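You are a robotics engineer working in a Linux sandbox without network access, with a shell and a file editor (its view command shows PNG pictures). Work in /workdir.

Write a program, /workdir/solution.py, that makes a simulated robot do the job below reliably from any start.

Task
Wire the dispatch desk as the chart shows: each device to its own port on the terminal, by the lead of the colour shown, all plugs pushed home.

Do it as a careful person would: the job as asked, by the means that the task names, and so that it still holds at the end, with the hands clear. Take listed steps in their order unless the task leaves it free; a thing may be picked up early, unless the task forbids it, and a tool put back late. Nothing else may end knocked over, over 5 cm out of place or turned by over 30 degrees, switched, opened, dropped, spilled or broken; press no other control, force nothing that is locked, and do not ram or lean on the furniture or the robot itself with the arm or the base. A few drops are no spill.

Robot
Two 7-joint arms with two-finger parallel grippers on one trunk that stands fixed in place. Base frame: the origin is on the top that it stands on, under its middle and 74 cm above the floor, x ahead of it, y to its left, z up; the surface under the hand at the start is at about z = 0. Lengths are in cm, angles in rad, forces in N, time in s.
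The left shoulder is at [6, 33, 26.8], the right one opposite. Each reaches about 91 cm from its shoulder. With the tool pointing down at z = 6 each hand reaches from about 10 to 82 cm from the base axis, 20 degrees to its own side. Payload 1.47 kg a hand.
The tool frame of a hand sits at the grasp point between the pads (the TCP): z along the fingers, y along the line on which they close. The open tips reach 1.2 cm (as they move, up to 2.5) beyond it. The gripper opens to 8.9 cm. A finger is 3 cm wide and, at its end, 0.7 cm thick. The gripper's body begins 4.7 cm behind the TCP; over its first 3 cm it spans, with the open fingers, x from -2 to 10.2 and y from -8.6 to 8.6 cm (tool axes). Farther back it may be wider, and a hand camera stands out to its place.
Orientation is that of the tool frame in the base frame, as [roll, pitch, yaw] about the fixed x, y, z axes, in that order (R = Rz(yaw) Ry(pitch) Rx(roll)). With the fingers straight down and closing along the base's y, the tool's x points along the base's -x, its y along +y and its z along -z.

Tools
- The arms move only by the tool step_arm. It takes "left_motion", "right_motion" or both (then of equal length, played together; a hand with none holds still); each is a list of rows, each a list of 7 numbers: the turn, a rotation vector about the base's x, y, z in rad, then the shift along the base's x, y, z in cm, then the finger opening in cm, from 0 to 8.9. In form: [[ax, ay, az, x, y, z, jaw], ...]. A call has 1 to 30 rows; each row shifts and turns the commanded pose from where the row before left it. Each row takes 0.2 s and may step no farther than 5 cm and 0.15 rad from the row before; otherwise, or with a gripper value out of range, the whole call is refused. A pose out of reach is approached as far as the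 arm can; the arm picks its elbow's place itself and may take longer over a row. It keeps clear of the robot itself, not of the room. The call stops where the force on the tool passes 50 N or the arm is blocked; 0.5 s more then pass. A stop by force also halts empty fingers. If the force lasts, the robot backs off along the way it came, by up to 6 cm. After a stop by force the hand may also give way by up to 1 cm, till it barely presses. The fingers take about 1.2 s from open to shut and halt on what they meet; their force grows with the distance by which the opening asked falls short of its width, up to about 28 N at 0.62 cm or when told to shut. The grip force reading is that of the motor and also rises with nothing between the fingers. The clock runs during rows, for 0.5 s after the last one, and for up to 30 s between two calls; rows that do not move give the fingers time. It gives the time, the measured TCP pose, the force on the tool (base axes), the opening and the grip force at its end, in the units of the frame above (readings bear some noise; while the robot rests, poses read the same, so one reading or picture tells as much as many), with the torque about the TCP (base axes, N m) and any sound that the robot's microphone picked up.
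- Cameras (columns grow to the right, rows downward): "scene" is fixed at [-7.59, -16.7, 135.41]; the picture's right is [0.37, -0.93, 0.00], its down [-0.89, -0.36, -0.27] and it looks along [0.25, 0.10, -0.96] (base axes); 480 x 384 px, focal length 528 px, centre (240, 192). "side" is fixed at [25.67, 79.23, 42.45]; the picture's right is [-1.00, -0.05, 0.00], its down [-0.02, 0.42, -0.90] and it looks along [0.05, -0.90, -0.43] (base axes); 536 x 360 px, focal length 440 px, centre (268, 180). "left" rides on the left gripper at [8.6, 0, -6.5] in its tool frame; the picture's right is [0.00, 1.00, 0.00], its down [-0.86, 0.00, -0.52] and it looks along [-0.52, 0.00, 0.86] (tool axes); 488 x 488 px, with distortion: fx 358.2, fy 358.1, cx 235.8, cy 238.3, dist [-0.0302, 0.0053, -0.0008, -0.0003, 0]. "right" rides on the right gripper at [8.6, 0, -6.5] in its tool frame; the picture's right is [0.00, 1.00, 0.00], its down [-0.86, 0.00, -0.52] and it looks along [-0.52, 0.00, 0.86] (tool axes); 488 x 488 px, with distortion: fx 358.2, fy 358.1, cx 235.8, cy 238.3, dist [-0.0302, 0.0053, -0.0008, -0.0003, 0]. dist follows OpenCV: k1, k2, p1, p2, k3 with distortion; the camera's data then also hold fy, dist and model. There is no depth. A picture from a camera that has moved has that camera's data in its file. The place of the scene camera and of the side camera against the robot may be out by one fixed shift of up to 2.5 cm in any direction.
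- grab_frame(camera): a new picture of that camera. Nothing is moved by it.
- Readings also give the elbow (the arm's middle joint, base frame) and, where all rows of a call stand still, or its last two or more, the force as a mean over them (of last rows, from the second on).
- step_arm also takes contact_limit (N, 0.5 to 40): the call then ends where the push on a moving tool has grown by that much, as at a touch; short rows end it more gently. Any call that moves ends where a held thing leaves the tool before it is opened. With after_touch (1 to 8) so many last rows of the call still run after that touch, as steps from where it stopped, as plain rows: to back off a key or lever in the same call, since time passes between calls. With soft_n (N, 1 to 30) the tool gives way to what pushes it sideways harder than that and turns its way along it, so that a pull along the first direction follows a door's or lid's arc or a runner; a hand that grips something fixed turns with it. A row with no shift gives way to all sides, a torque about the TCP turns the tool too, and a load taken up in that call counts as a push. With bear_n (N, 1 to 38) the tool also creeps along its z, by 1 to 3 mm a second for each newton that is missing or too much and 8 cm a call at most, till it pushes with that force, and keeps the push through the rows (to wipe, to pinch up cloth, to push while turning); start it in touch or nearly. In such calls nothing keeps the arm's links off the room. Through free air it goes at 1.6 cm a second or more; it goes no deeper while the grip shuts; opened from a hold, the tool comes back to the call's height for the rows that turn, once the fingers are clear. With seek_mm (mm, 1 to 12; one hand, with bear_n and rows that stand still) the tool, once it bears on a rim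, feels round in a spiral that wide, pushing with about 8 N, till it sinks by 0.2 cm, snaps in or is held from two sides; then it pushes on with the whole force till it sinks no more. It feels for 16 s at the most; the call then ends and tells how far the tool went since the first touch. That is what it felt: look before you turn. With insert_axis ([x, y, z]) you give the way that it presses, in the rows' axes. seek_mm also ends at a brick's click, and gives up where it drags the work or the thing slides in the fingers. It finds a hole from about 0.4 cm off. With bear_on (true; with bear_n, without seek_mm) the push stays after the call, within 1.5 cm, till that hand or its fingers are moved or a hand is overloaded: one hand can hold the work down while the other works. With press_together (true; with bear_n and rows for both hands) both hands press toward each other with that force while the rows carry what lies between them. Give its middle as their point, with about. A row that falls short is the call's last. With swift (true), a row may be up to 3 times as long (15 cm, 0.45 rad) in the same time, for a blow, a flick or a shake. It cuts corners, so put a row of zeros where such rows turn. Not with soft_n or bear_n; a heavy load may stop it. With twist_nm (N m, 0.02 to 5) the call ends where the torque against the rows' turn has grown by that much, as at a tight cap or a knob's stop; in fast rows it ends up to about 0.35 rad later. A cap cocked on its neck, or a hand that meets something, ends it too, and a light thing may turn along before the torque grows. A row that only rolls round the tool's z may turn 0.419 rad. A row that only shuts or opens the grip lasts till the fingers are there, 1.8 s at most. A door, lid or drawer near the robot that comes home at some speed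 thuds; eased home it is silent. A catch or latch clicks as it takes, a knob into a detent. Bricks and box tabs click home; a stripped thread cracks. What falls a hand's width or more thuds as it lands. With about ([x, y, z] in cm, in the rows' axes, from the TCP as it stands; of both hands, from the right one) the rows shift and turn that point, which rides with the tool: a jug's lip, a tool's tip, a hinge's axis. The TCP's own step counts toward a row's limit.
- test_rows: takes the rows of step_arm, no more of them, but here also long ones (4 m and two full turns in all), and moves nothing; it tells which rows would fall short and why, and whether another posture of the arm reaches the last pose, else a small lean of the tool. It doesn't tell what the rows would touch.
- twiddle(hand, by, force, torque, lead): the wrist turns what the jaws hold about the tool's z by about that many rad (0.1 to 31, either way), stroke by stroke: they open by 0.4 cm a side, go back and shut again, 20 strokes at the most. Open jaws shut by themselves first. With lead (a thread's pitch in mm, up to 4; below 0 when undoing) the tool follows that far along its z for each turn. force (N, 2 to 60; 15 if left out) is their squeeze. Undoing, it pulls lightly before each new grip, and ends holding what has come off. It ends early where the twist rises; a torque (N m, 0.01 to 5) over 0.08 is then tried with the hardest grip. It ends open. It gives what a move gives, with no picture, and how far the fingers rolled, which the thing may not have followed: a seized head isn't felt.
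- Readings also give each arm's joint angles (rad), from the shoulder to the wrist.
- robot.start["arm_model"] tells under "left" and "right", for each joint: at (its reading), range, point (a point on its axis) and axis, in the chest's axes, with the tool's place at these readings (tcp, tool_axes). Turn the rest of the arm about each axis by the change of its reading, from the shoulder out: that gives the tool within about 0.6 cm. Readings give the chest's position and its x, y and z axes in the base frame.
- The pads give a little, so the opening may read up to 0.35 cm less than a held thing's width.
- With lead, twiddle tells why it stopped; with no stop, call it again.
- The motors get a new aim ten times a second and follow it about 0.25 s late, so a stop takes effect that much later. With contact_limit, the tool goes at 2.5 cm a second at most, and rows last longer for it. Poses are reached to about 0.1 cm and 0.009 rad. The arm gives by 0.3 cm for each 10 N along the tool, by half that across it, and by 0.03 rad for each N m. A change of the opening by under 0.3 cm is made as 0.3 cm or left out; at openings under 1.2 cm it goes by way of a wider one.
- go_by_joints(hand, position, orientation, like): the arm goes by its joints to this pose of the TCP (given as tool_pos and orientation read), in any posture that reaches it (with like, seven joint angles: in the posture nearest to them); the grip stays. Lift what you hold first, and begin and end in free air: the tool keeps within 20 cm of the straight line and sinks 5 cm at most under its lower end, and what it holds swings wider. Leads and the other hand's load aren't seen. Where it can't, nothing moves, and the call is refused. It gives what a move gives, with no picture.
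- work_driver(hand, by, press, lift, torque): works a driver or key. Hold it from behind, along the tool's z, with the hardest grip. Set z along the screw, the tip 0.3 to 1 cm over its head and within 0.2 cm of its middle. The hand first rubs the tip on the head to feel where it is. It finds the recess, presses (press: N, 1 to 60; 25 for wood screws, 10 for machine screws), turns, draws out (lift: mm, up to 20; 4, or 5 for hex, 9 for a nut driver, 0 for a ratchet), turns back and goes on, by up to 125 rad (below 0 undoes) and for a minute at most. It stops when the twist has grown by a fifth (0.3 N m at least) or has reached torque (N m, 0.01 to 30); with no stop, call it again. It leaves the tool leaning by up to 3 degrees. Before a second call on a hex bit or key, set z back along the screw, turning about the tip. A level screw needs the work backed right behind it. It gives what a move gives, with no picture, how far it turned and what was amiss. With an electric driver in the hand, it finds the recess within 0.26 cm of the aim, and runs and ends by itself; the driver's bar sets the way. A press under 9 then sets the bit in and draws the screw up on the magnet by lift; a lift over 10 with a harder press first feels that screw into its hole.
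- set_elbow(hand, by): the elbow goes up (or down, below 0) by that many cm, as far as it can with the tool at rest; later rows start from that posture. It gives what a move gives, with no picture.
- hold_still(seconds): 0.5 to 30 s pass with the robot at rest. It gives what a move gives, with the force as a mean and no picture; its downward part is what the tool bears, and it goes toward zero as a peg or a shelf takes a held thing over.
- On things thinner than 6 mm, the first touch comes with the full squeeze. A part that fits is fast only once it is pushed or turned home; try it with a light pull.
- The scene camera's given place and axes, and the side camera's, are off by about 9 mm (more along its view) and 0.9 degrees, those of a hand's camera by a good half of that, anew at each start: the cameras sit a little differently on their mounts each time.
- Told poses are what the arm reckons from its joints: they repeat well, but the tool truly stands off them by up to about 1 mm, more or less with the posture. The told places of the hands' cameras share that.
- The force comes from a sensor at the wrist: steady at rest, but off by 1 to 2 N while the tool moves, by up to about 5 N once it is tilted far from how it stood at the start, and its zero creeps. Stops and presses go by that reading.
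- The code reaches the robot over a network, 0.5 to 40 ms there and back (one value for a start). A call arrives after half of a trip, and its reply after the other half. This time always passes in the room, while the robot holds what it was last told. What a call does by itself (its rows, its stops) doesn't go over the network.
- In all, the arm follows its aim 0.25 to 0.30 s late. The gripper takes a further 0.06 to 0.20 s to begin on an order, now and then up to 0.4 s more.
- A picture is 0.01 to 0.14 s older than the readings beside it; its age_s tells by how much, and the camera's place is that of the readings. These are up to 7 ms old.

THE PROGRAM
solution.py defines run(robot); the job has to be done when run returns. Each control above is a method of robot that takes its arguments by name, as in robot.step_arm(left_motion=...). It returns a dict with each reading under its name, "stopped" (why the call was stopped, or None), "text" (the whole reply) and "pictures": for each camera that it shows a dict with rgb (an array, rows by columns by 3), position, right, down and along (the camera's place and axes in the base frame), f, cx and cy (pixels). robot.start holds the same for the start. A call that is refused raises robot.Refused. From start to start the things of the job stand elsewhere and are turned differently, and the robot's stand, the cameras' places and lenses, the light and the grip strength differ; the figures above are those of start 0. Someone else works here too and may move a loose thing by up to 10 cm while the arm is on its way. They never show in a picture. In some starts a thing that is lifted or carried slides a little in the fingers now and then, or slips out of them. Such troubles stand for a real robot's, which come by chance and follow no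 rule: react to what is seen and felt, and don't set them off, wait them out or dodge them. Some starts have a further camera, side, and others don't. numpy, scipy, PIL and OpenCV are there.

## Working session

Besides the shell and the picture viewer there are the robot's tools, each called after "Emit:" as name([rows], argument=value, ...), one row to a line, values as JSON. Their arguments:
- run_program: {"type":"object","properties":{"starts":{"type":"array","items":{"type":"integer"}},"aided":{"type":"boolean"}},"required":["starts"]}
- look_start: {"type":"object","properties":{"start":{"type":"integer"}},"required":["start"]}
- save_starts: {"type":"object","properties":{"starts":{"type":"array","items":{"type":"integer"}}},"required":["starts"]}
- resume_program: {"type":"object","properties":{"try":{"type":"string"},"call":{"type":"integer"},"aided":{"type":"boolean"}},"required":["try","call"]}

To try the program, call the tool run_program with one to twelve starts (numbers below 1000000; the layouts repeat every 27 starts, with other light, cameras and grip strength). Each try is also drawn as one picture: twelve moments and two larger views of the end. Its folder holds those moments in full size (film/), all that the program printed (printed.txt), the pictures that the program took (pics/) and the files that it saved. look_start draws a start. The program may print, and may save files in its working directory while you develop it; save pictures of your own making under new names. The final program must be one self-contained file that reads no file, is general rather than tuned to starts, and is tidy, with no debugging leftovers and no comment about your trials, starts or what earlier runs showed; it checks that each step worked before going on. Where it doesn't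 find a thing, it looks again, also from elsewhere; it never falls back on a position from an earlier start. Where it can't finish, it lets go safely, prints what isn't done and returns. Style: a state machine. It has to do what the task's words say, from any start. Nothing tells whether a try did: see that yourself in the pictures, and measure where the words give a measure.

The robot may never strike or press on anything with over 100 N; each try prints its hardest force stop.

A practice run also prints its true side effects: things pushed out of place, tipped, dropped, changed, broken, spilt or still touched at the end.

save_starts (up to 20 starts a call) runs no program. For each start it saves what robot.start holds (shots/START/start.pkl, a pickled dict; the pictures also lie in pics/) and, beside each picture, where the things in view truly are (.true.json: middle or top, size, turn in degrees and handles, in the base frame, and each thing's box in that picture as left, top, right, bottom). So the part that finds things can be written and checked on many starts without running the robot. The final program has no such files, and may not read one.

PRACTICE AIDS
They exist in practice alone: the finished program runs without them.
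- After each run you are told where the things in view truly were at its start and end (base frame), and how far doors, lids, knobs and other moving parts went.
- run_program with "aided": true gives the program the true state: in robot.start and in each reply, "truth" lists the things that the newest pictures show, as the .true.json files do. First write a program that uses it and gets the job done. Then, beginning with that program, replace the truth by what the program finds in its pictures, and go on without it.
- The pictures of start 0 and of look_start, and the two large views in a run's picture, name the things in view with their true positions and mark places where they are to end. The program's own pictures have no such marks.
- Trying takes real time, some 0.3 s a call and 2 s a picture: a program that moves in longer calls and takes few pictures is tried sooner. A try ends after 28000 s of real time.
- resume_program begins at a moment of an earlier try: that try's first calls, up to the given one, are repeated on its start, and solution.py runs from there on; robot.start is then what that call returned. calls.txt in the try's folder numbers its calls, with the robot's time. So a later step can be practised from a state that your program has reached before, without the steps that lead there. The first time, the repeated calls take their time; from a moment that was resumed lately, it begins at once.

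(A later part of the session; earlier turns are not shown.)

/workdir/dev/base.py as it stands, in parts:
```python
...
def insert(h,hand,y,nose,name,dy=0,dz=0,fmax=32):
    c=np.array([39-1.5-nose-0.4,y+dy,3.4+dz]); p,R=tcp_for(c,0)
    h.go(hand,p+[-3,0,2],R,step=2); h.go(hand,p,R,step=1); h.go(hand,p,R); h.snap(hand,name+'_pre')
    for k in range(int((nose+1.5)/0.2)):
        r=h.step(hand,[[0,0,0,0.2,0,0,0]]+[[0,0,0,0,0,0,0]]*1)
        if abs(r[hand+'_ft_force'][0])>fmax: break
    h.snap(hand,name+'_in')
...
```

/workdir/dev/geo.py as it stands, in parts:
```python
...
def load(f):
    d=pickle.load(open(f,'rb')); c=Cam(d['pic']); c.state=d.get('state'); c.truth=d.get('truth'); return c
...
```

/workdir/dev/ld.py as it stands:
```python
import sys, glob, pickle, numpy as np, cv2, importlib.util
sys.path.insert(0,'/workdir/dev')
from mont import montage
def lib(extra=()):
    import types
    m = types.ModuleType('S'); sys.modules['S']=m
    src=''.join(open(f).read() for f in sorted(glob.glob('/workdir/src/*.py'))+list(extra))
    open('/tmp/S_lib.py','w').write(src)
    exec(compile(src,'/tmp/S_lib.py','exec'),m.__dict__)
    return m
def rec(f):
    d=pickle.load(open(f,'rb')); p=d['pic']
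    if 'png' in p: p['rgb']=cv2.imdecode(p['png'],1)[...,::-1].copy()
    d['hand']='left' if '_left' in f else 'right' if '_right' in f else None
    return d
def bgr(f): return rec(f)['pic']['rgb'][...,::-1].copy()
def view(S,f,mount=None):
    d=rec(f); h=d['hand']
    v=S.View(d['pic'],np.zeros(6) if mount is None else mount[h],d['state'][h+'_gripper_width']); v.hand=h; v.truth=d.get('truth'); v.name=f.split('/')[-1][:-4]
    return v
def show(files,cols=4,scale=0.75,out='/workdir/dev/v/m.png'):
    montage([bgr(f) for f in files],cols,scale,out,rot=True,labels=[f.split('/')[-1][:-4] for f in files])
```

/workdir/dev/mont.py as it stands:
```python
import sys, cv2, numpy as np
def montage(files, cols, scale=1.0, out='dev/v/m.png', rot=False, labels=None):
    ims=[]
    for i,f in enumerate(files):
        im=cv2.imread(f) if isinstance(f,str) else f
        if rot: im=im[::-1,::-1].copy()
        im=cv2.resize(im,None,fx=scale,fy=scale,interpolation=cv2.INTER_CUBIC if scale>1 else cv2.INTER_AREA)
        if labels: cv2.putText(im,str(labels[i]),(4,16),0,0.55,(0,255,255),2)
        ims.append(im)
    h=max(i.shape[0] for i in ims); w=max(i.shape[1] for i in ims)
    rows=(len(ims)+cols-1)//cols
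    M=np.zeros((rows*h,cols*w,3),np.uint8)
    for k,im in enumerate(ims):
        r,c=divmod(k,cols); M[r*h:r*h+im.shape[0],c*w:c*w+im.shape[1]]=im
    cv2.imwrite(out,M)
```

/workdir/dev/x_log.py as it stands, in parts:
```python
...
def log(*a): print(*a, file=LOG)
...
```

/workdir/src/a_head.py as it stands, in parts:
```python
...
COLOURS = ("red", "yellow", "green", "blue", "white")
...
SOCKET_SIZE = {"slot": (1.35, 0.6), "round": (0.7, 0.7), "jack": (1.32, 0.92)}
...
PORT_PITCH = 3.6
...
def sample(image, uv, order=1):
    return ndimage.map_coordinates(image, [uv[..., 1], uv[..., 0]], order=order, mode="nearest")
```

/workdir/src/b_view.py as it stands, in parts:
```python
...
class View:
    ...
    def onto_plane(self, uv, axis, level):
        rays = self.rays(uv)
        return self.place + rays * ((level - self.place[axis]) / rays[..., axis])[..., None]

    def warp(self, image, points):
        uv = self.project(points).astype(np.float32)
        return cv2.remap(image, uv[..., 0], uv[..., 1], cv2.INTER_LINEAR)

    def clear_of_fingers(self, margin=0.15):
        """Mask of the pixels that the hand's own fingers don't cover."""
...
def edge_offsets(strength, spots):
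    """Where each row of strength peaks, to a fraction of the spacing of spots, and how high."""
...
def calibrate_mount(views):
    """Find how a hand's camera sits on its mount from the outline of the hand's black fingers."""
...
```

Emit:
run_program(starts=[1,2,3,4,5,6,7,8,9,10,11,12], aided=true)

```text
start 1: the program ran to its end; ended at 21 s after 27 calls; force stops 0; side effects: none; picture: runs/009_start1/film.png
truly, at the start (base frame, cm): blue lead middle [27.3, 2.3, 0.3]; blue plug middle [27.5, 25.6, 0.8], turned 0.0 degrees; blue plug middle [25.9, -20.9, 0.8], turned 172.0 degrees; green lead middle [30.3, -36.0, 0.3]; green plug middle [35.3, -18.9, 0.8], turned -6.0 degrees; green plug middle [24.6, -53.1, 0.8], turned 166.0 degrees; red lead middle [34.1, 15.4, 0.3]; red plug middle [33.6, 33.3, 0.8], turned 1.0 degrees; red plug middle [34.5, -2.6, 0.8], turned -179.0 degrees; white lead middle [31.9, -30.8, 0.4]; white plug middle [31.0, -11.5, 0.8], turned 1.0 degrees; white plug middle [31.3, -49.9, 0.8], turned 168.0 degrees; yellow lead middle [24.7, 25.8, 0.3]; yellow plug middle [30.4, 44.6, 0.8], turned -17.0 degrees; yellow plug middle [19.1, 7.0, 0.8], turned 163.0 degrees; wiring chart middle [64.0, -1.1, 13.3], turned -91.0 degrees
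truly, at the end (base frame, cm): blue lead middle [27.3, 2.3, 0.3]; blue plug middle [27.5, 25.6, 0.8], turned 0.0 degrees; blue plug middle [25.9, -20.9, 0.8], turned 172.0 degrees; green lead middle [30.3, -36.0, 0.3]; green plug middle [35.3, -18.9, 0.8], turned -6.0 degrees; green plug middle [24.6, -53.1, 0.8], turned 166.0 degrees; red lead middle [34.1, 15.4, 0.3]; red plug middle [33.6, 33.3, 0.8], turned 1.0 degrees; red plug middle [34.5, -2.6, 0.8], turned -179.0 degrees; white lead middle [31.9, -30.8, 0.4]; white plug middle [31.0, -11.5, 0.8], turned 1.0 degrees; white plug middle [31.3, -49.9, 0.8], turned 168.0 degrees; yellow lead middle [24.7, 25.8, 0.3]; yellow plug middle [30.4, 44.6, 0.8], turned -17.0 degrees; yellow plug middle [19.1, 7.0, 0.8], turned 163.0 degrees; wiring chart middle [64.0, -1.1, 13.3], turned -91.0 degrees

start 2: the program ran to its end; ended at 22 s after 27 calls; force stops 0; side effects: none; picture: runs/009_start2/film.png
truly, at the start (base frame, cm): blue lead middle [33.3, -4.3, 0.3]; blue plug middle [31.2, 19.0, 0.8], turned 5.0 degrees; blue plug middle [35.3, -27.7, 0.8], turned -175.0 degrees; green lead middle [17.7, -26.2, 0.3]; green plug middle [21.3, -8.6, 0.8], turned -11.0 degrees; green plug middle [14.1, -43.8, 0.8], turned 169.0 degrees; red lead middle [29.5, 18.5, 0.4]; red plug middle [25.4, 35.9, 0.8], turned 16.0 degrees; red plug middle [35.5, 1.4, 0.8], turned -164.0 degrees; white lead middle [25.8, -23.3, 0.3]; white plug middle [27.1, -3.9, 0.8], turned -4.0 degrees; white plug middle [24.5, -42.7, 0.8], turned 176.0 degrees; yellow lead middle [16.5, 22.8, 0.3]; yellow plug middle [15.9, 42.4, 0.8], turned 2.0 degrees; yellow plug middle [17.2, 3.1, 0.8], turned -178.0 degrees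; wiring chart middle [63.2, -1.6, 13.3], turned -93.0 degrees
truly, at the end (base frame, cm): blue lead middle [33.3, -4.3, 0.3]; blue plug middle [31.2, 19.0, 0.8], turned 5.0 degrees; blue plug middle [35.3, -27.7, 0.8], turned -175.0 degrees; green lead middle [17.7, -26.2, 0.3]; green plug middle [21.3, -8.6, 0.8], turned -11.0 degrees; green plug middle [14.1, -43.8, 0.8], turned 169.0 degrees; red lead middle [29.5, 18.5, 0.4]; red plug middle [25.4, 35.9, 0.8], turned 16.0 degrees; red plug middle [35.5, 1.4, 0.8], turned -164.0 degrees; white lead middle [25.8, -23.3, 0.3]; white plug middle [27.1, -3.9, 0.8], turned -4.0 degrees; white plug middle [24.5, -42.7, 0.8], turned 176.0 degrees; yellow lead middle [16.5, 22.8, 0.3]; yellow plug middle [15.9, 42.4, 0.8], turned 2.0 degrees; yellow plug middle [17.2, 3.1, 0.8], turned -178.0 degrees; wiring chart middle [63.2, -1.6, 13.3], turned -93.0 degrees

start 3: the program ran to its end; ended at 22 s after 27 calls; force stops 0; side effects: none; picture: runs/009_start3/film.png
truly, at the start (base frame, cm): blue lead middle [32.5, 3.3, 0.3]; blue plug middle [35.9, 26.5, 0.8], turned -8.0 degrees; blue plug middle [29.1, -19.9, 0.8], turned 172.0 degrees; green lead middle [15.1, -14.8, 0.3]; green plug middle [15.3, 3.0, 0.8], turned -1.0 degrees; green plug middle [14.7, -32.7, 0.8], turned 179.0 degrees; red lead middle [26.0, 27.8, 0.3]; red plug middle [26.9, 45.7, 0.8], turned -3.0 degrees; red plug middle [25.2, 9.9, 0.8], turned 177.0 degrees; white lead middle [20.3, -22.7, 0.3]; white plug middle [25.9, -4.0, 0.8], turned -18.0 degrees; white plug middle [13.9, -41.1, 0.8], turned 155.0 degrees; yellow lead middle [22.2, 28.5, 0.3]; yellow plug middle [23.0, 48.2, 0.8], turned -2.0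 degrees; yellow plug middle [21.3, 8.9, 0.8], turned 177.0 degrees; wiring chart middle [62.8, -1.8, 13.3], turned -87.0 degrees
truly, at the end (base frame, cm): blue lead middle [32.5, 3.3, 0.3]; blue plug middle [35.9, 26.5, 0.8], turned -8.0 degrees; blue plug middle [29.1, -19.9, 0.8], turned 172.0 degrees; green lead middle [15.1, -14.8, 0.3]; green plug middle [15.3, 3.0, 0.8], turned -1.0 degrees; green plug middle [14.7, -32.7, 0.8], turned 179.0 degrees; red lead middle [26.0, 27.8, 0.3]; red plug middle [26.9, 45.7, 0.8], turned -3.0 degrees; red plug middle [25.2, 9.9, 0.8], turned 177.0 degrees; white lead middle [20.3, -22.7, 0.3]; white plug middle [25.9, -4.0, 0.8], turned -18.0 degrees; white plug middle [13.9, -41.1, 0.8], turned 155.0 degrees; yellow lead middle [22.2, 28.5, 0.3]; yellow plug middle [23.0, 48.2, 0.8], turned -2.0 degrees; yellow plug middle [21.3, 8.9, 0.8], turned 177.0 degrees; wiring chart middle [62.8, -1.8, 13.3], turned -87.0 degrees

start 4: the program ran to its end; ended at 18 s after 27 calls; force stops 0; side effects: none; picture: runs/009_start4/film.png
truly, at the start (base frame, cm): blue lead middle [34.2, -3.4, 0.3]; blue plug middle [36.4, 20.0, 0.8], turned -4.0 degrees; blue plug middle [31.9, -26.7, 0.8], turned 178.0 degrees; green lead middle [14.5, -4.5, 0.3]; green plug middle [16.3, 13.4, 0.8], turned -6.0 degrees; green plug middle [12.7, -22.4, 0.8], turned 174.0 degrees; red lead middle [28.1, 27.5, 0.3]; red plug middle [23.6, 44.8, 0.8], turned 14.0 degrees; red plug middle [32.5, 10.1, 0.8], turned -166.0 degrees; white lead middle [31.0, -20.5, 0.3]; white plug middle [27.3, -1.4, 0.8], turned 11.0 degrees; white plug middle [34.7, -39.6, 0.8], turned -169.0 degrees; yellow lead middle [17.6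, 34.0, 0.3]; yellow plug middle [12.6, 53.1, 0.8], turned 15.0 degrees; yellow plug middle [22.5, 15.0, 0.8], turned -165.0 degrees; wiring chart middle [64.3, 12.7, 13.3], turned -89.0 degrees
truly, at the end (base frame, cm): blue lead middle [34.2, -3.4, 0.3]; blue plug middle [36.4, 20.0, 0.8], turned -4.0 degrees; blue plug middle [31.9, -26.7, 0.8], turned 178.0 degrees; green lead middle [14.5, -4.5, 0.3]; green plug middle [16.3, 13.4, 0.8], turned -6.0 degrees; green plug middle [12.7, -22.4, 0.8], turned 174.0 degrees; red lead middle [28.1, 27.5, 0.3]; red plug middle [23.6, 44.8, 0.8], turned 14.0 degrees; red plug middle [32.5, 10.1, 0.8], turned -166.0 degrees; white lead middle [31.0, -20.5, 0.3]; white plug middle [27.3, -1.4, 0.8], turned 11.0 degrees; white plug middle [34.7, -39.6, 0.8], turned -169.0 degrees; yellow lead middle [17.6, 34.0, 0.3]; yellow plug middle [12.6, 53.1, 0.8], turned 15.0 degrees; yellow plug middle [22.5, 15.0, 0.8], turned -165.0 degrees; ticket roll middle [62.0, 58.0, 4.0], turned -90.0 degrees

start 5: the program ran to its end; ended at 20 s after 27 calls; force stops 0; side effects: none; picture: runs/009_start5/film.png
truly, at the start (base frame, cm): blue lead middle [32.8, -8.8, 0.3]; blue plug middle [30.6, 14.5, 0.8], turned 5.0 degrees; blue plug middle [35.0, -32.2, 0.8], turned -175.0 degrees; green lead middle [14.5, -20.9, 0.3]; green plug middle [9.3, -3.7, 0.8], turned 17.0 degrees; green plug middle [19.7, -38.1, 0.8], turned -163.0 degrees; red lead middle [36.8, 26.5, 0.3]; red plug middle [37.0, 44.4, 0.8], turned -1.0 degrees; red plug middle [36.6, 8.5, 0.8], turned 179.0 degrees; white lead middle [25.9, -28.4, 0.3]; white plug middle [23.9, -9.0, 0.8], turned 6.0 degrees; white plug middle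 [27.9, -47.8, 0.8], turned -174.0 degrees; yellow lead middle [24.4, 21.4, 0.3]; yellow plug middle [24.5, 41.0, 0.8], turned 0.0 degrees; yellow plug middle [24.4, 1.7, 0.8], turned 180.0 degrees; wiring chart middle [63.5, -0.7, 13.3], turned -93.0 degrees
truly, at the end (base frame, cm): blue lead middle [32.8, -8.8, 0.3]; blue plug middle [30.6, 14.5, 0.8], turned 5.0 degrees; blue plug middle [35.0, -32.2, 0.8], turned -175.0 degrees; green lead middle [14.5, -20.9, 0.3]; green plug middle [9.3, -3.7, 0.8], turned 17.0 degrees; green plug middle [19.7, -38.1, 0.8], turned -163.0 degrees; red lead middle [36.8, 26.5, 0.3]; red plug middle [37.0, 44.4, 0.8], turned -1.0 degrees; red plug middle [36.6, 8.5, 0.8], turned 179.0 degrees; white lead middle [25.9, -28.4, 0.3]; white plug middle [23.9, -9.0, 0.8], turned 6.0 degrees; yellow lead middle [24.4, 21.4, 0.3]; yellow plug middle [24.5, 41.0, 0.8], turned 0.0 degrees; yellow plug middle [24.4, 1.7, 0.8], turned 180.0 degrees; wiring chart middle [63.5, -0.7, 13.3], turned -93.0 degrees; ticket roll middle [62.0, 48.0, 4.0], turned -90.0 degrees

start 6: the program ran to its end; ended at 20 s after 27 calls; force stops 0; side effects: none; picture: runs/009_start6/film.png
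truly, at the start (base frame, cm): blue lead middle [33.5, -7.8, 0.3]; blue plug middle [34.0, 15.6, 0.8], turned -1.0 degrees; blue plug middle [32.9, -31.2, 0.8], turned 179.0 degrees; green lead middle [13.8, -12.4, 0.3]; green plug middle [7.6, 4.3, 0.8], turned 21.0 degrees; green plug middle [20.1, -29.3, 0.8], turned -159.0 degrees; red lead middle [31.3, 31.9, 0.3]; red plug middle [35.6, 49.3, 0.8], turned -14.0 degrees; red plug middle [27.0, 14.5, 0.8], turned 166.0 degrees; white lead middle [24.9, -22.7, 0.3]; white plug middle [25.1, -3.2, 0.8], turned 0.0 degrees; white plug middle [24.7, -42.1, 0.8], turned 180.0 degrees; yellow lead middle [18.1, 23.2, 0.3]; yellow plug middle [22.9, 42.2, 0.8], turned -14.0 degrees; yellow plug middle [13.3, 4.1, 0.8], turned 166.0 degrees; wiring chart middle [62.4, 2.7, 13.3], turned -91.0 degrees
truly, at the end (base frame, cm): blue lead middle [33.5, -7.8, 0.3]; blue plug middle [34.0, 15.6, 0.8], turned -1.0 degrees; blue plug middle [32.9, -31.2, 0.8], turned 179.0 degrees; green lead middle [13.8, -12.4, 0.3]; green plug middle [7.6, 4.3, 0.8], turned 21.0 degrees; green plug middle [20.1, -29.3, 0.8], turned -159.0 degrees; red lead middle [31.3, 31.9, 0.3]; red plug middle [35.6, 49.3, 0.8], turned -14.0 degrees; red plug middle [27.0, 14.5, 0.8], turned 166.0 degrees; white lead middle [24.9, -22.7, 0.3]; white plug middle [25.1, -3.2, 0.8], turned 0.0 degrees; white plug middle [24.7, -42.1, 0.8], turned 180.0 degrees; yellow lead middle [18.1, 23.2, 0.3]; yellow plug middle [22.9, 42.2, 0.8], turned -14.0 degrees; yellow plug middle [13.3, 4.1, 0.8], turned 166.0 degrees; wiring chart middle [62.4, 2.7, 13.3], turned -91.0 degrees

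start 7: the program ran to its end; ended at 20 s after 27 calls; force stops 0; side effects: none; picture: runs/009_start7/film.png
truly, at the start (base frame, cm): blue lead middle [30.4, -14.0, 0.3]; blue plug middle [29.1, 9.4, 0.8], turned 3.0 degrees; blue plug middle [31.6, -37.4, 0.8], turned -177.0 degrees; green lead middle [31.2, -42.2, 0.3]; green plug middle [28.4, -24.5, 0.8], turned 9.0 degrees; green plug middle [34.0, -60.0, 0.8], turned -171.0 degrees; red lead middle [13.9, 1.1, 0.6]; red plug middle [10.2, 18.5, 0.8], turned 11.0 degrees; red plug middle [21.3, -15.1, 0.9], turned -141.0 degrees; white lead middle [18.0, -25.6, 0.3]; white plug middle [17.1, -6.2, 0.8], turned 3.0 degrees; white plug middle [19.0, -45.1, 0.8], turned -177.0 degrees; yellow lead middle [22.4, 8.0, 0.3]; yellow plug middle [19.9, 27.4, 0.8], turned 7.0 degrees; yellow plug middle [24.9, -11.5, 0.8], turned -173.0 degrees; wiring chart middle [63.5, -13.7, 13.3], turned -91.0 degrees
truly, at the end (base frame, cm): blue lead middle [30.4, -14.0, 0.3]; blue plug middle [29.1, 9.4, 0.8], turned 3.0 degrees; blue plug middle [31.6, -37.4, 0.8], turned -177.0 degrees; green lead middle [31.2, -42.2, 0.3]; green plug middle [28.4, -24.5, 0.8], turned 9.0 degrees; green plug middle [34.0, -60.0, 0.8], turned -171.0 degrees; red lead middle [13.9, 1.1, 0.6]; red plug middle [10.2, 18.5, 0.8], turned 11.0 degrees; red plug middle [21.3, -15.1, 0.9], turned -141.0 degrees; white lead middle [18.0, -25.6, 0.3]; white plug middle [17.1, -6.2, 0.8], turned 3.0 degrees; white plug middle [19.0, -45.1, 0.8], turned -177.0 degrees; yellow lead middle [22.4, 8.0, 0.3]; yellow plug middle [19.9, 27.4, 0.8], turned 7.0 degrees; yellow plug middle [24.9, -11.5, 0.8], turned -173.0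 degrees; wiring chart middle [63.5, -13.7, 13.3], turned -91.0 degrees

start 8: the program ran to its end; ended at 22 s after 27 calls; force stops 0; side effects: none; picture: runs/009_start8/film.png
truly, at the start (base frame, cm): blue lead middle [34.7, -10.7, 0.3]; blue plug middle [35.0, 12.6, 0.8], turned -2.0 degrees; blue plug middle [34.5, -34.1, 0.8], turned 174.0 degrees; green lead middle [33.1, -23.2, 0.3]; green plug middle [34.7, -5.4, 0.8], turned -8.0 degrees; green plug middle [32.5, -41.1, 0.8], turned 177.0 degrees; red lead middle [30.8, 24.1, 0.3]; red plug middle [36.0, 41.3, 0.8], turned -17.0 degrees; red plug middle [25.4, 7.0, 0.8], turned 163.0 degrees; white lead middle [20.5, -24.2, 0.3]; white plug middle [24.7, -5.2, 0.8], turned -12.0 degrees; white plug middle [16.4, -43.2, 0.8], turned 168.0 degrees; yellow lead middle [19.5, 24.5, 0.3]; yellow plug middle [19.3, 44.1, 0.8], turned 1.0 degrees; yellow plug middle [19.7, 4.9, 0.8], turned -179.0 degrees; wiring chart middle [63.8, -0.7, 13.3], turned -87.0 degrees
truly, at the end (base frame, cm): blue lead middle [34.7, -10.7, 0.3]; blue plug middle [35.0, 12.6, 0.8], turned -2.0 degrees; blue plug middle [34.5, -34.1, 0.8], turned 174.0 degrees; green lead middle [33.1, -23.2, 0.3]; green plug middle [34.7, -5.4, 0.8], turned -8.0 degrees; green plug middle [32.5, -41.1, 0.8], turned 177.0 degrees; red lead middle [30.8, 24.1, 0.3]; red plug middle [36.0, 41.3, 0.8], turned -17.0 degrees; red plug middle [25.4, 7.0, 0.8], turned 163.0 degrees; white lead middle [20.5, -24.2, 0.3]; white plug middle [24.7, -5.2, 0.8], turned -12.0 degrees; white plug middle [16.4, -43.2, 0.8], turned 168.0 degrees; yellow lead middle [19.5, 24.5, 0.3]; yellow plug middle [19.3, 44.1, 0.8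], turned 1.0 degrees; yellow plug middle [19.7, 4.9, 0.8], turned -179.0 degrees; wiring chart middle [63.8, -0.7, 13.3], turned -87.0 degrees

start 9: the program ran to its end; ended at 19 s after 27 calls; force stops 0; side effects: none; picture: runs/009_start9/film.png
truly, at the start (base frame, cm): blue lead middle [31.7, 20.9, 0.3]; blue plug middle [30.5, 44.3, 0.8], turned 3.0 degrees; blue plug middle [33.1, -2.5, 0.8], turned -177.0 degrees; green lead middle [11.8, -0.2, 0.3]; green plug middle [13.4, 17.7, 0.8], turned -5.0 degrees; green plug middle [10.2, -18.1, 0.8], turned 175.0 degrees; red lead middle [33.7, 37.3, 0.3]; red plug middle [33.7, 55.2, 0.8], turned 0.0 degrees; red plug middle [33.7, 19.3, 0.8], turned -179.0 degrees; white lead middle [30.6, -10.4, 0.3]; white plug middle [26.2, 8.6, 0.8], turned 13.0 degrees; white plug middle [34.9, -29.4, 0.8], turned -167.0 degrees; yellow lead middle [18.3, 46.7, 0.3]; yellow plug middle [18.7, 66.3, 0.8], turned -1.0 degrees; yellow plug middle [17.9, 27.1, 0.8], turned 179.0 degrees; wiring chart middle [62.8, 16.3, 13.3], turned -94.0 degrees
truly, at the end (base frame, cm): blue lead middle [31.7, 20.9, 0.3]; blue plug middle [30.5, 44.3, 0.8], turned 3.0 degrees; blue plug middle [33.1, -2.5, 0.8], turned -177.0 degrees; green lead middle [11.8, -0.2, 0.3]; green plug middle [13.4, 17.7, 0.8], turned -5.0 degrees; green plug middle [10.2, -18.1, 0.8], turned 175.0 degrees; red lead middle [33.7, 37.3, 0.3]; red plug middle [33.7, 55.2, 0.8], turned 0.0 degrees; red plug middle [33.7, 19.3, 0.8], turned -179.0 degrees; white lead middle [30.6, -10.4, 0.3]; white plug middle [26.2, 8.6, 0.8], turned 13.0 degrees; white plug middle [34.9, -29.4, 0.8], turned -167.0 degrees; yellow lead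 middle [18.3, 46.7, 0.3]; yellow plug middle [18.7, 66.3, 0.8], turned -1.0 degrees; yellow plug middle [17.9, 27.1, 0.8], turned 179.0 degrees; wiring chart middle [62.8, 16.3, 13.3], turned -94.0 degrees

start 10: the program ran to its end; ended at 20 s after 27 calls; force stops 0; side effects: none; picture: runs/009_start10/film.png
truly, at the start (base frame, cm): blue lead middle [29.2, 3.5, 0.3]; blue plug middle [27.5, 26.9, 0.8], turned 4.0 degrees; blue plug middle [30.9, -19.9, 0.8], turned -176.0 degrees; green lead middle [17.8, -27.3, 0.3]; green plug middle [17.4, -9.4, 0.8], turned 1.0 degrees; green plug middle [18.2, -45.3, 0.8], turned -179.0 degrees; red lead middle [14.5, 14.2, 0.3]; red plug middle [15.7, 32.1, 0.8], turned -4.0 degrees; red plug middle [13.3, -3.8, 0.8], turned 176.0 degrees; white lead middle [28.2, -24.7, 0.3]; white plug middle [24.0, -5.7, 0.8], turned 12.0 degrees; white plug middle [32.4, -43.7, 0.8], turned -168.0 degrees; yellow lead middle [22.4, 24.1, 0.3]; yellow plug middle [25.0, 43.6, 0.8], turned -8.0 degrees; yellow plug middle [19.7, 4.7, 0.8], turned 172.0 degrees; wiring chart middle [62.9, 0.6, 13.3], turned -85.0 degrees
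truly, at the end (base frame, cm): blue lead middle [29.2, 3.5, 0.3]; blue plug middle [27.5, 26.9, 0.8], turned 4.0 degrees; blue plug middle [30.9, -19.9, 0.8], turned -176.0 degrees; green lead middle [17.8, -27.3, 0.3]; green plug middle [17.4, -9.4, 0.8], turned 1.0 degrees; green plug middle [18.2, -45.3, 0.8], turned -179.0 degrees; red lead middle [14.5, 14.2, 0.3]; red plug middle [15.7, 32.1, 0.8], turned -4.0 degrees; red plug middle [13.3, -3.8, 0.8], turned 176.0 degrees; white lead middle [28.2, -24.7, 0.3]; white plug middle [24.0, -5.7, 0.8], turned 12.0 degrees; white plug middle [32.4, -43.7, 0.8], turned -168.0 degrees; yellow lead middle [22.4, 24.1, 0.3]; yellow plug middle [25.0, 43.6, 0.8], turned -8.0 degrees; yellow plug middle [19.7, 4.7, 0.8], turned 172.0 degrees; wiring chart middle [62.9, 0.6, 13.3], turned -85.0 degrees

start 11: the program ran to its end; ended at 21 s after 27 calls; force stops 0; side effects: none; picture: runs/009_start11/film.png
truly, at the start (base frame, cm): blue lead middle [33.5, -14.2, 0.3]; blue plug middle [35.3, 9.2, 0.8], turned -4.0 degrees; blue plug middle [31.7, -37.6, 0.8], turned 176.0 degrees; green lead middle [24.0, -35.8, 0.3]; green plug middle [20.8, -18.2, 0.8], turned 11.0 degrees; green plug middle [27.3, -53.5, 0.8], turned -169.0 degrees; red lead middle [29.1, 24.3, 0.3]; red plug middle [31.6, 42.0, 0.8], turned -8.0 degrees; red plug middle [26.6, 6.5, 0.8], turned 172.0 degrees; white lead middle [15.7, -18.9, 0.3]; white plug middle [12.7, 0.3, 0.8], turned 9.0 degrees; white plug middle [18.7, -38.2, 0.8], turned -171.0 degrees; yellow lead middle [19.2, 26.8, 0.3]; yellow plug middle [23.8, 45.9, 0.8], turned -14.0 degrees; yellow plug middle [14.6, 7.7, 0.8], turned 166.0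 degrees; wiring chart middle [62.5, -1.8, 13.3], turned -92.0 degrees
truly, at the end (base frame, cm): blue lead middle [33.5, -14.2, 0.3]; blue plug middle [35.3, 9.2, 0.8], turned -4.0 degrees; blue plug middle [31.7, -37.6, 0.8], turned 176.0 degrees; green lead middle [24.0, -35.8, 0.3]; green plug middle [20.8, -18.2, 0.8], turned 11.0 degrees; green plug middle [27.3, -53.5, 0.8], turned -169.0 degrees; red lead middle [29.1, 24.3, 0.3]; red plug middle [31.6, 42.0, 0.8], turned -8.0 degrees; red plug middle [26.6, 6.5, 0.8], turned 172.0 degrees; white lead middle [15.7, -18.9, 0.3]; white plug middle [12.7, 0.3, 0.8], turned 9.0 degrees; white plug middle [18.7, -38.2, 0.8], turned -171.0 degrees; yellow lead middle [19.2, 26.8, 0.3]; yellow plug middle [23.8, 45.9, 0.8], turned -14.0 degrees; yellow plug middle [14.6, 7.7, 0.8], turned 166.0 degrees; wiring chart middle [62.5, -1.8, 13.3], turned -92.0 degrees

start 12: the program ran to its end; ended at 21 s after 27 calls; force stops 0; side effects: none; picture: runs/009_start12/film.png
truly, at the start (base frame, cm): blue lead middle [32.6, -7.6, 0.3]; blue plug middle [32.3, 15.9, 0.8], turned 1.0 degrees; blue plug middle [32.9, -31.0, 0.8], turned -179.0 degrees; green lead middle [18.6, -20.0, 0.3]; green plug middle [16.5, -2.2, 0.8], turned 7.0 degrees; green plug middle [20.7, -37.9, 0.8], turned -173.0 degrees; red lead middle [18.2, 10.9, 0.8]; red plug middle [14.2, 28.4, 0.8], turned 10.0 degrees; red plug middle [20.7, -6.9, 0.8], turned -170.0 degrees; white lead middle [30.9, -25.1, 0.3]; white plug middle [33.9, -5.9, 0.8], turned -9.0 degrees; white plug middle [27.8, -44.3, 0.8], turned 171.0 degrees; yellow lead middle [22.8, 25.5, 0.3]; yellow plug middle [26.1, 44.9, 0.8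], turned -10.0 degrees; yellow plug middle [19.6, 6.1, 0.8], turned 170.0 degrees; wiring chart middle [64.0, -4.7, 13.3], turned -87.0 degrees
truly, at the end (base frame, cm): blue lead middle [32.6, -7.6, 0.3]; blue plug middle [32.3, 15.9, 0.8], turned 1.0 degrees; blue plug middle [32.9, -31.0, 0.8], turned -179.0 degrees; green lead middle [18.6, -20.0, 0.3]; green plug middle [16.5, -2.2, 0.8], turned 7.0 degrees; green plug middle [20.7, -37.9, 0.8], turned -173.0 degrees; red lead middle [18.2, 10.9, 0.8]; red plug middle [14.2, 28.4, 0.8], turned 10.0 degrees; red plug middle [20.7, -6.9, 0.8], turned -170.0 degrees; white lead middle [30.9, -25.1, 0.3]; white plug middle [33.9, -5.9, 0.8], turned -9.0 degrees; white plug middle [27.8, -44.3, 0.8], turned 171.0 degrees; yellow lead middle [22.8, 25.5, 0.3]; yellow plug middle [26.1, 44.9, 0.8], turned -10.0 degrees; yellow plug middle [19.6, 6.1, 0.8], turned 170.0 degrees; wiring chart middle [64.0, -4.7, 13.3], turned -87.0 degrees
```

```bash
cd /workdir && cat > dev/data.py <<'EOF'
import sys,os; sys.path.insert(0,'/workdir/dev')
from ld import *
def mounts(S,run):
    f=run+'/mounts.pkl'
    if os.path.exists(f): return pickle.load(open(f,'rb'))
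    m={}
    for h in ('left','right'):
        vs=[view(S,x) for x in sorted(glob.glob(run+f'/p*_{h}_front.pkl'))]
        m[h],q=S.calibrate_mount(vs); m[h+'q']=q
    pickle.dump(m,open(f,'wb')); return m
def views(S,run,tag):
    m=mounts(S,run)
    return [view(S,x,m) for x in sorted(glob.glob(run+f'/p*_{tag}.pkl'))]
RUNS=['/workdir/runs/008_start0']+[f'/workdir/runs/009_start{i}' for i in range(1,13)]
EOF
python3 -c "
import sys; sys.path.insert(0,'dev')
from data import *
S=lib(); np.set_printoptions(precision=3,suppress=True)
old=pickle.load(open('dev/mounts.pkl','rb'))
rows=[]
for i,r in enumerate(RUNS):
    m=mounts(S,r)
    print(i,[ (np.round(m[h][:3]-old[i,h][0][:3],2).tolist(),np.round(np.degrees(m[h][3:]-old[i,h][0][3:]),2).tolist(),round(float(m[h+'q']),2)) for h in ('left','right')])
    vs=views(S,r,'front')
    Y,Z=np.meshgrid(np.arange(56,-56,-0.07),np.arange(6,0,-0.07)); P=np.stack([np.full_like(Y,39),Y,Z],-1)
    acc=np.zeros(Y.shape+(3,)); w=np.zeros(Y.shape)
    for v in vs:
        k=v.warp(v.clear_of_fingers(),P)*(np.abs(Y-v.place[1])<12); acc+=v.warp(v.rgb,P)*k[...,None]; w+=k
    rows.append((acc/np.maximum(w,1)[...,None]).astype(np.uint8)[...,::-1])
cv2.imwrite('dev/v/m.png',np.vstack(rows))
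"
```

```text
0 [([0.01, 0.01, 0.01], [0.05, -0.04, 0.0], 0.87), ([-0.05, 0.02, -0.01], [0.08, 0.23, -0.08], 0.93)]
1 [([-0.02, -0.03, 0.0], [-0.23, 0.09, -0.04], 0.88), ([0.04, 0.01, -0.01], [0.05, -0.13, 0.08], 0.95)]
2 [([-0.04, -0.03, 0.02], [-0.2, 0.16, -0.06], 0.9), ([0.03, 0.01, -0.02], [0.07, -0.08, 0.06], 0.95)]
3 [([0.03, -0.02, 0.02], [-0.18, -0.11, 0.07], 0.88), ([0.01, -0.02, -0.02], [-0.06, 0.01, 0.05], 0.95)]
4 [([-0.03, 0.02, -0.0], [0.1, 0.11, -0.06], 0.89), ([0.02, -0.0, -0.0], [-0.03, -0.04, 0.09], 0.9)]
5 [([-0.01, 0.01, -0.01], [0.08, 0.02, 0.0], 0.9), ([-0.03, 0.02, -0.02], [0.14, 0.15, -0.02], 0.94)]
6 [([0.05, -0.01, -0.02], [-0.06, -0.2, 0.08], 0.89), ([-0.02, -0.01, -0.01], [-0.11, 0.11, 0.0], 0.89)]
7 [([0.03, 0.0, 0.01], [0.03, -0.11, 0.07], 0.92), ([-0.03, 0.0, 0.01], [-0.03, 0.13, -0.03], 0.93)]
8 [([-0.05, 0.03, -0.03], [0.21, 0.2, -0.07], 0.88), ([-0.03, 0.01, 0.01], [0.03, 0.14, 0.01], 0.94)]
9 [([-0.01, 0.03, -0.05], [0.21, 0.03, -0.03], 0.84), ([0.04, -0.01, -0.0], [-0.09, -0.16, 0.1], 0.92)]
10 [([0.1, 0.05, -0.01], [0.23, -0.39, 0.12], 0.93), ([-0.05, -0.02, 0.0], [-0.12, 0.21, -0.04], 0.93)]
11 [([-0.05, -0.02, -0.01], [-0.11, 0.2, -0.1], 0.88), ([-0.07, 0.04, -0.03], [0.25, 0.29, -0.12], 0.9)]
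12 [([0.02, 0.0, -0.01], [0.01, -0.08, 0.04], 0.85), ([0.05, -0.03, 0.01], [-0.17, -0.19, 0.1], 0.93)]
```

View /workdir/dev/v/m.png

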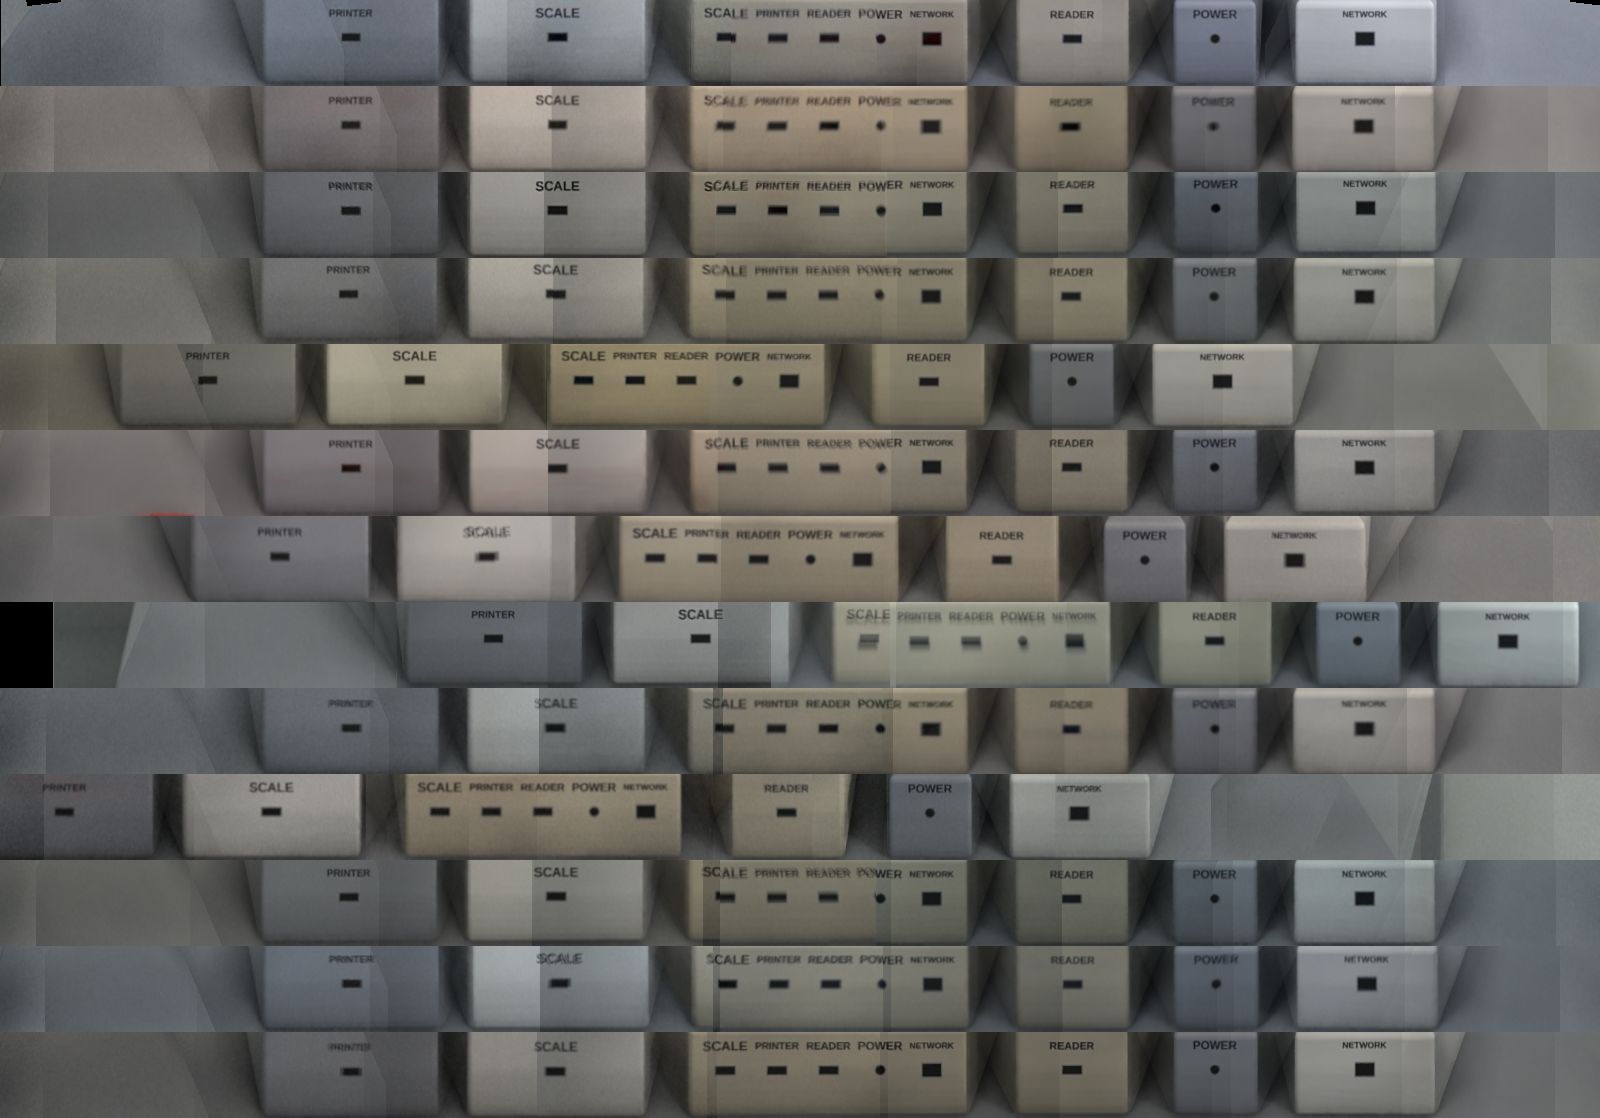

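```bash
cd /workdir && cat > src/d_sockets.py <<'EOF'


# ------------------------------------------------------------------------------------ sockets

@dataclass
class Socket:
    place: np.ndarray
    kind: str
    colour: str = ""
    filled: bool = False


def socket_sightings(view, face_x, middle_y, half_span):
    """Dark openings of a socket's size on the devices' fronts, as (point, kind, contrast)."""
    cell = 0.04
    ys, zs = np.arange(middle_y - half_span, middle_y + half_span, cell), np.arange(1.0, 6.5, cell)
    grid = np.stack(np.broadcast_arrays(face_x, ys[None], zs[:, None]), -1)
    grey = view.warp(view.rgb.astype(np.float32).mean(2), grid)
    shade = np.log(grey + 15)
    scores = []
    for kind, (width, height) in SOCKET_SIZE.items():
        inner = 0.6 if kind == "round" else 0.8
        size = [int(inner * side / cell) // 2 * 2 + 1 for side in (width, height)]
        inside = cv2.blur(shade, size)
        spread = np.sqrt(np.maximum(cv2.blur(shade ** 2, size) - inside ** 2, 0))
        beside, above = cv2.blur(shade, (5, size[1])), cv2.blur(shade, (size[0], 5))
        across, up = int((width / 2 + 0.22) / cell), int((height / 2 + 0.22) / cell)
        around = np.min([np.roll(beside, across, 1), np.roll(beside, -across, 1),
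                         np.roll(above, up, 0), np.roll(above, -up, 0)], 0)
        scores.append(around - inside - spread)
    usable = cv2.erode(view.warp(view.clear_of_fingers(), grid), np.ones((37, 49)), borderValue=0)
    best = np.max(scores, 0) * usable
    found = []
    for row, col in np.argwhere((best > 0.12) & (best == ndimage.maximum_filter(best, (25, 45)))):
        kind = list(SOCKET_SIZE)[np.argmax([score[row, col] for score in scores])]
        centre = np.array([col, row], float)
        for axis, side in enumerate(SOCKET_SIZE[kind]):
            spots = np.arange(-6, 6.1, 0.5)
            band = np.linspace(-0.2, 0.2, 7) * SOCKET_SIZE[kind][1 - axis] / cell
            edges = []
            for sign in (1, -1):
                out, across = sign * np.eye(2)[axis], np.eye(2)[1 - axis]
                uv = centre + (side / 2 / cell + spots)[None, :, None] * out + band[:, None, None] * across
                slope = ndimage.gaussian_filter1d(sample(grey, uv).mean(0), 2.5, order=1, mode="nearest")
                edges.append(sign * edge_offsets(slope[None], spots)[0][0])
            centre[axis] += np.mean(edges)
        point = np.array([face_x, ys[0] + centre[0] * cell, zs[0] + centre[1] * cell])
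        found.append((point, kind, best[row, col]))
    return found


def locate_sockets(views):
    """The sockets that the views show, from left to right, by stereo along the row of devices."""
    face_x = np.mean([view.onto_plane(view.centre, 2, 3.0)[0] for view in views])
    for search in (7.0, 1.0):
        seen = [(view.place, point, kind, contrast) for view in views
                for point, kind, contrast in socket_sightings(view, face_x, view.place[1], 14.0)]
        if len(seen) < 2:
            return []
        eyes, points, kinds, contrasts = (np.array(column) for column in zip(*seen))

        def on_face(x):
            return eyes + (points - eyes) * ((x - eyes[:, :1]) / (points - eyes)[:, :1])

        def agreement(x):
            gaps = np.linalg.norm((on_face(x)[:, None] - on_face(x)[None]) * [0, 1, 0.5], axis=2)
            return np.sum(np.exp(-(gaps / 0.25) ** 2) * (kinds[:, None] == kinds[None]))

        face_x = max(face_x + np.arange(-search, search, 0.02), key=agreement)
    points = on_face(face_x)
    level = max(points[:, 2], key=lambda z: contrasts @ (np.abs(points[:, 2] - z) < 0.25))
    unused = np.abs(points[:, 2] - level) < 0.5
    sockets = []
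    for index in np.argsort(-contrasts):
        if unused[index]:
            same = unused & (np.abs(points[:, 1] - points[index, 1]) < 1.0)
            unused &= ~same
            kind = max(SOCKET_SIZE, key=lambda name: contrasts[same & (kinds == name)].sum())
            sockets.append((contrasts[same].sum(), Socket(np.median(points[same], 0), kind)))
    strongest = sorted(sockets, key=lambda entry: -entry[0])[:2 * len(COLOURS)]
    return sorted((socket for _, socket in strongest), key=lambda socket: -socket.place[1])


def split_row(sockets):
    """The terminal's evenly spaced ports and the devices' sockets, or None if the row isn't whole."""
    count = len(COLOURS)
    for first in range(len(sockets) - count + 1):
        ports = sockets[first:first + count]
        gaps = -np.diff([port.place[1] for port in ports])
        devices = sockets[:first] + sockets[first + count:]
        if np.all(np.abs(gaps - PORT_PITCH) < 0.5) and sorted(s.kind for s in ports) == sorted(s.kind for s in devices):
            return ports, devices
    return None
EOF
python3 -c "
import sys,time; sys.path.insert(0,'dev')
from data import *
S=lib(); np.set_printoptions(precision=2,suppress=True,linewidth=200)
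for i,r in enumerate(RUNS):
    vs=views(S,r,'front'); t=time.time()
    so=S.locate_sockets(vs); t=time.time()-t
    sp=S.split_row(so); y0=sp[0][2].place[1] if sp else 0
    P=np.array([s.place for s in so])
    al=[(p,k,c) for v in vs for p,k,c in S.socket_sightings(v,P[0,0],v.place[1],14)]
    true=[c for p,k,c in al if np.linalg.norm(P-p,axis=1).min()<0.6]; false=[c for p,k,c in al if np.linalg.norm(P-p,axis=1).min()>=0.6]
    print(i,'%.1fs'%t,'x %.2f y0 %.2f'%(P[0,0],y0),''.join(s.kind[0] for s in so),P[:,1]-y0-[33.5,19,7.2,3.6,0,-3.6,-7.2,-17,-27,-37.5],P[:,2]-3.4,len(true),'%.2f'%min(true),np.round(false,2))
"
```

```text
0 0.4s x 38.93 y0 -2.02 sssssrjsrj [-0.02 -0.   -0.01 -0.01  0.    0.02 -0.01 -0.01 -0.    0.01] [ 0.1   0.1   0.05  0.04  0.05  0.05 -0.02 -0.02 -0.02 -0.01] 20 0.72 [0.18 0.16 0.16 0.17]
1 0.4s x 38.83 y0 -1.99 sssssrjsrj [-0.   -0.02  0.03 -0.    0.    0.02  0.02  0.06  0.06  0.09] [ 0.07  0.1   0.07  0.    0.01 -0.05 -0.05 -0.06 -0.05 -0.03] 24 0.34 [0.15]
2 0.4s x 38.98 y0 -2.02 sssssrjsrj [ 0.01  0.01 -0.02  0.01  0.   -0.03 -0.   -0.01 -0.05 -0.03] [-0.06 -0.05 -0.09 -0.03 -0.04  0.05  0.04  0.07  0.13  0.13] 25 0.84 [0.21 0.19 0.15]
3 0.4s x 38.98 y0 -1.94 sssssrjsrj [ 0.08  0.06  0.01  0.    0.    0.04 -0.01 -0.01 -0.04 -0.05] [ 0.12  0.12  0.12  0.05  0.05 -0.03 -0.04 -0.04 -0.06 -0.06] 24 0.65 [0.15 0.18 0.16 0.15]
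4 0.4s x 39.00 y0 7.97 sssssrjsrj [ 0.02  0.03  0.01 -0.    0.    0.01  0.01  0.03  0.02 -0.02] [ 0.11  0.11  0.1   0.1   0.1   0.04  0.04 -0.01  0.01  0.01] 21 0.73 [0.17 0.16 0.13 0.16]
5 0.4s x 38.90 y0 -2.04 sssssrjsrj [ 0.02  0.01 -0.03 -0.    0.   -0.01  0.04  0.02  0.05  0.07] [0.05 0.03 0.02 0.06 0.06 0.14 0.13 0.12 0.1  0.09] 24 0.71 [0.17 0.13 0.12 0.16 0.16]
6 0.4s x 38.91 y0 2.90 sssssrjsrj [ 0.03  0.06  0.09  0.04  0.   -0.01 -0.03  0.01 -0.    0.01] [-0.1  -0.13 -0.21 -0.24 -0.3  -0.31 -0.32 -0.35 -0.36 -0.38] 21 0.65 [0.12 0.17 0.13]
7 0.4s x 38.84 y0 -11.99 sssssrjsrj [ 0.    0.01  0.05 -0.    0.    0.   -0.01  0.02  0.   -0.02] [0.21 0.21 0.08 0.03 0.01 0.02 0.08 0.07 0.06 0.04] 21 0.48 [0.13 0.18 0.19 0.15 0.13 0.15 0.12]
8 0.4s x 38.85 y0 -1.93 sssssrjsrj [-0.06  0.06 -0.   -0.    0.    0.   -0.05 -0.06 -0.05 -0.03] [-0.03 -0.02 -0.06 -0.05 -0.05 -0.09 -0.11 -0.11 -0.1  -0.08] 23 0.61 [0.14 0.16 0.14]
9 0.5s x 38.93 y0 18.02 sssssrjsrj [-0.02  0.01  0.01  0.01  0.    0.02  0.02 -0.04 -0.09 -0.04] [ 0.04  0.06  0.06  0.06  0.05  0.06  0.06  0.01 -0.02 -0.06] 22 0.63 [0.13 0.14 0.13]
10 0.4s x 38.97 y0 -1.94 sssssrjsrj [ 0.06  0.03 -0.01 -0.01  0.   -0.03 -0.05 -0.07 -0.07 -0.05] [ 0.09  0.12  0.06  0.07  0.07 -0.03 -0.05 -0.06 -0.05 -0.04] 23 0.67 [0.13 0.12 0.15]
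11 0.5s x 38.90 y0 -2.11 sssssrjsrj [ 0.02  0.01 -0.01 -0.    0.   -0.01  0.02  0.01  0.03 -0.02] [0.11 0.12 0.09 0.06 0.06 0.04 0.04 0.02 0.05 0.07] 24 0.63 [0.14 0.16]
12 0.5s x 39.00 y0 -1.97 sssssrjsrj [-0.07  0.13  0.05  0.02  0.   -0.   -0.02 -0.04 -0.05 -0.03] [-0.15 -0.13 -0.08 -0.06 -0.04 -0.05 -0.04 -0.02  0.01  0.01] 22 0.69 [0.14]
```

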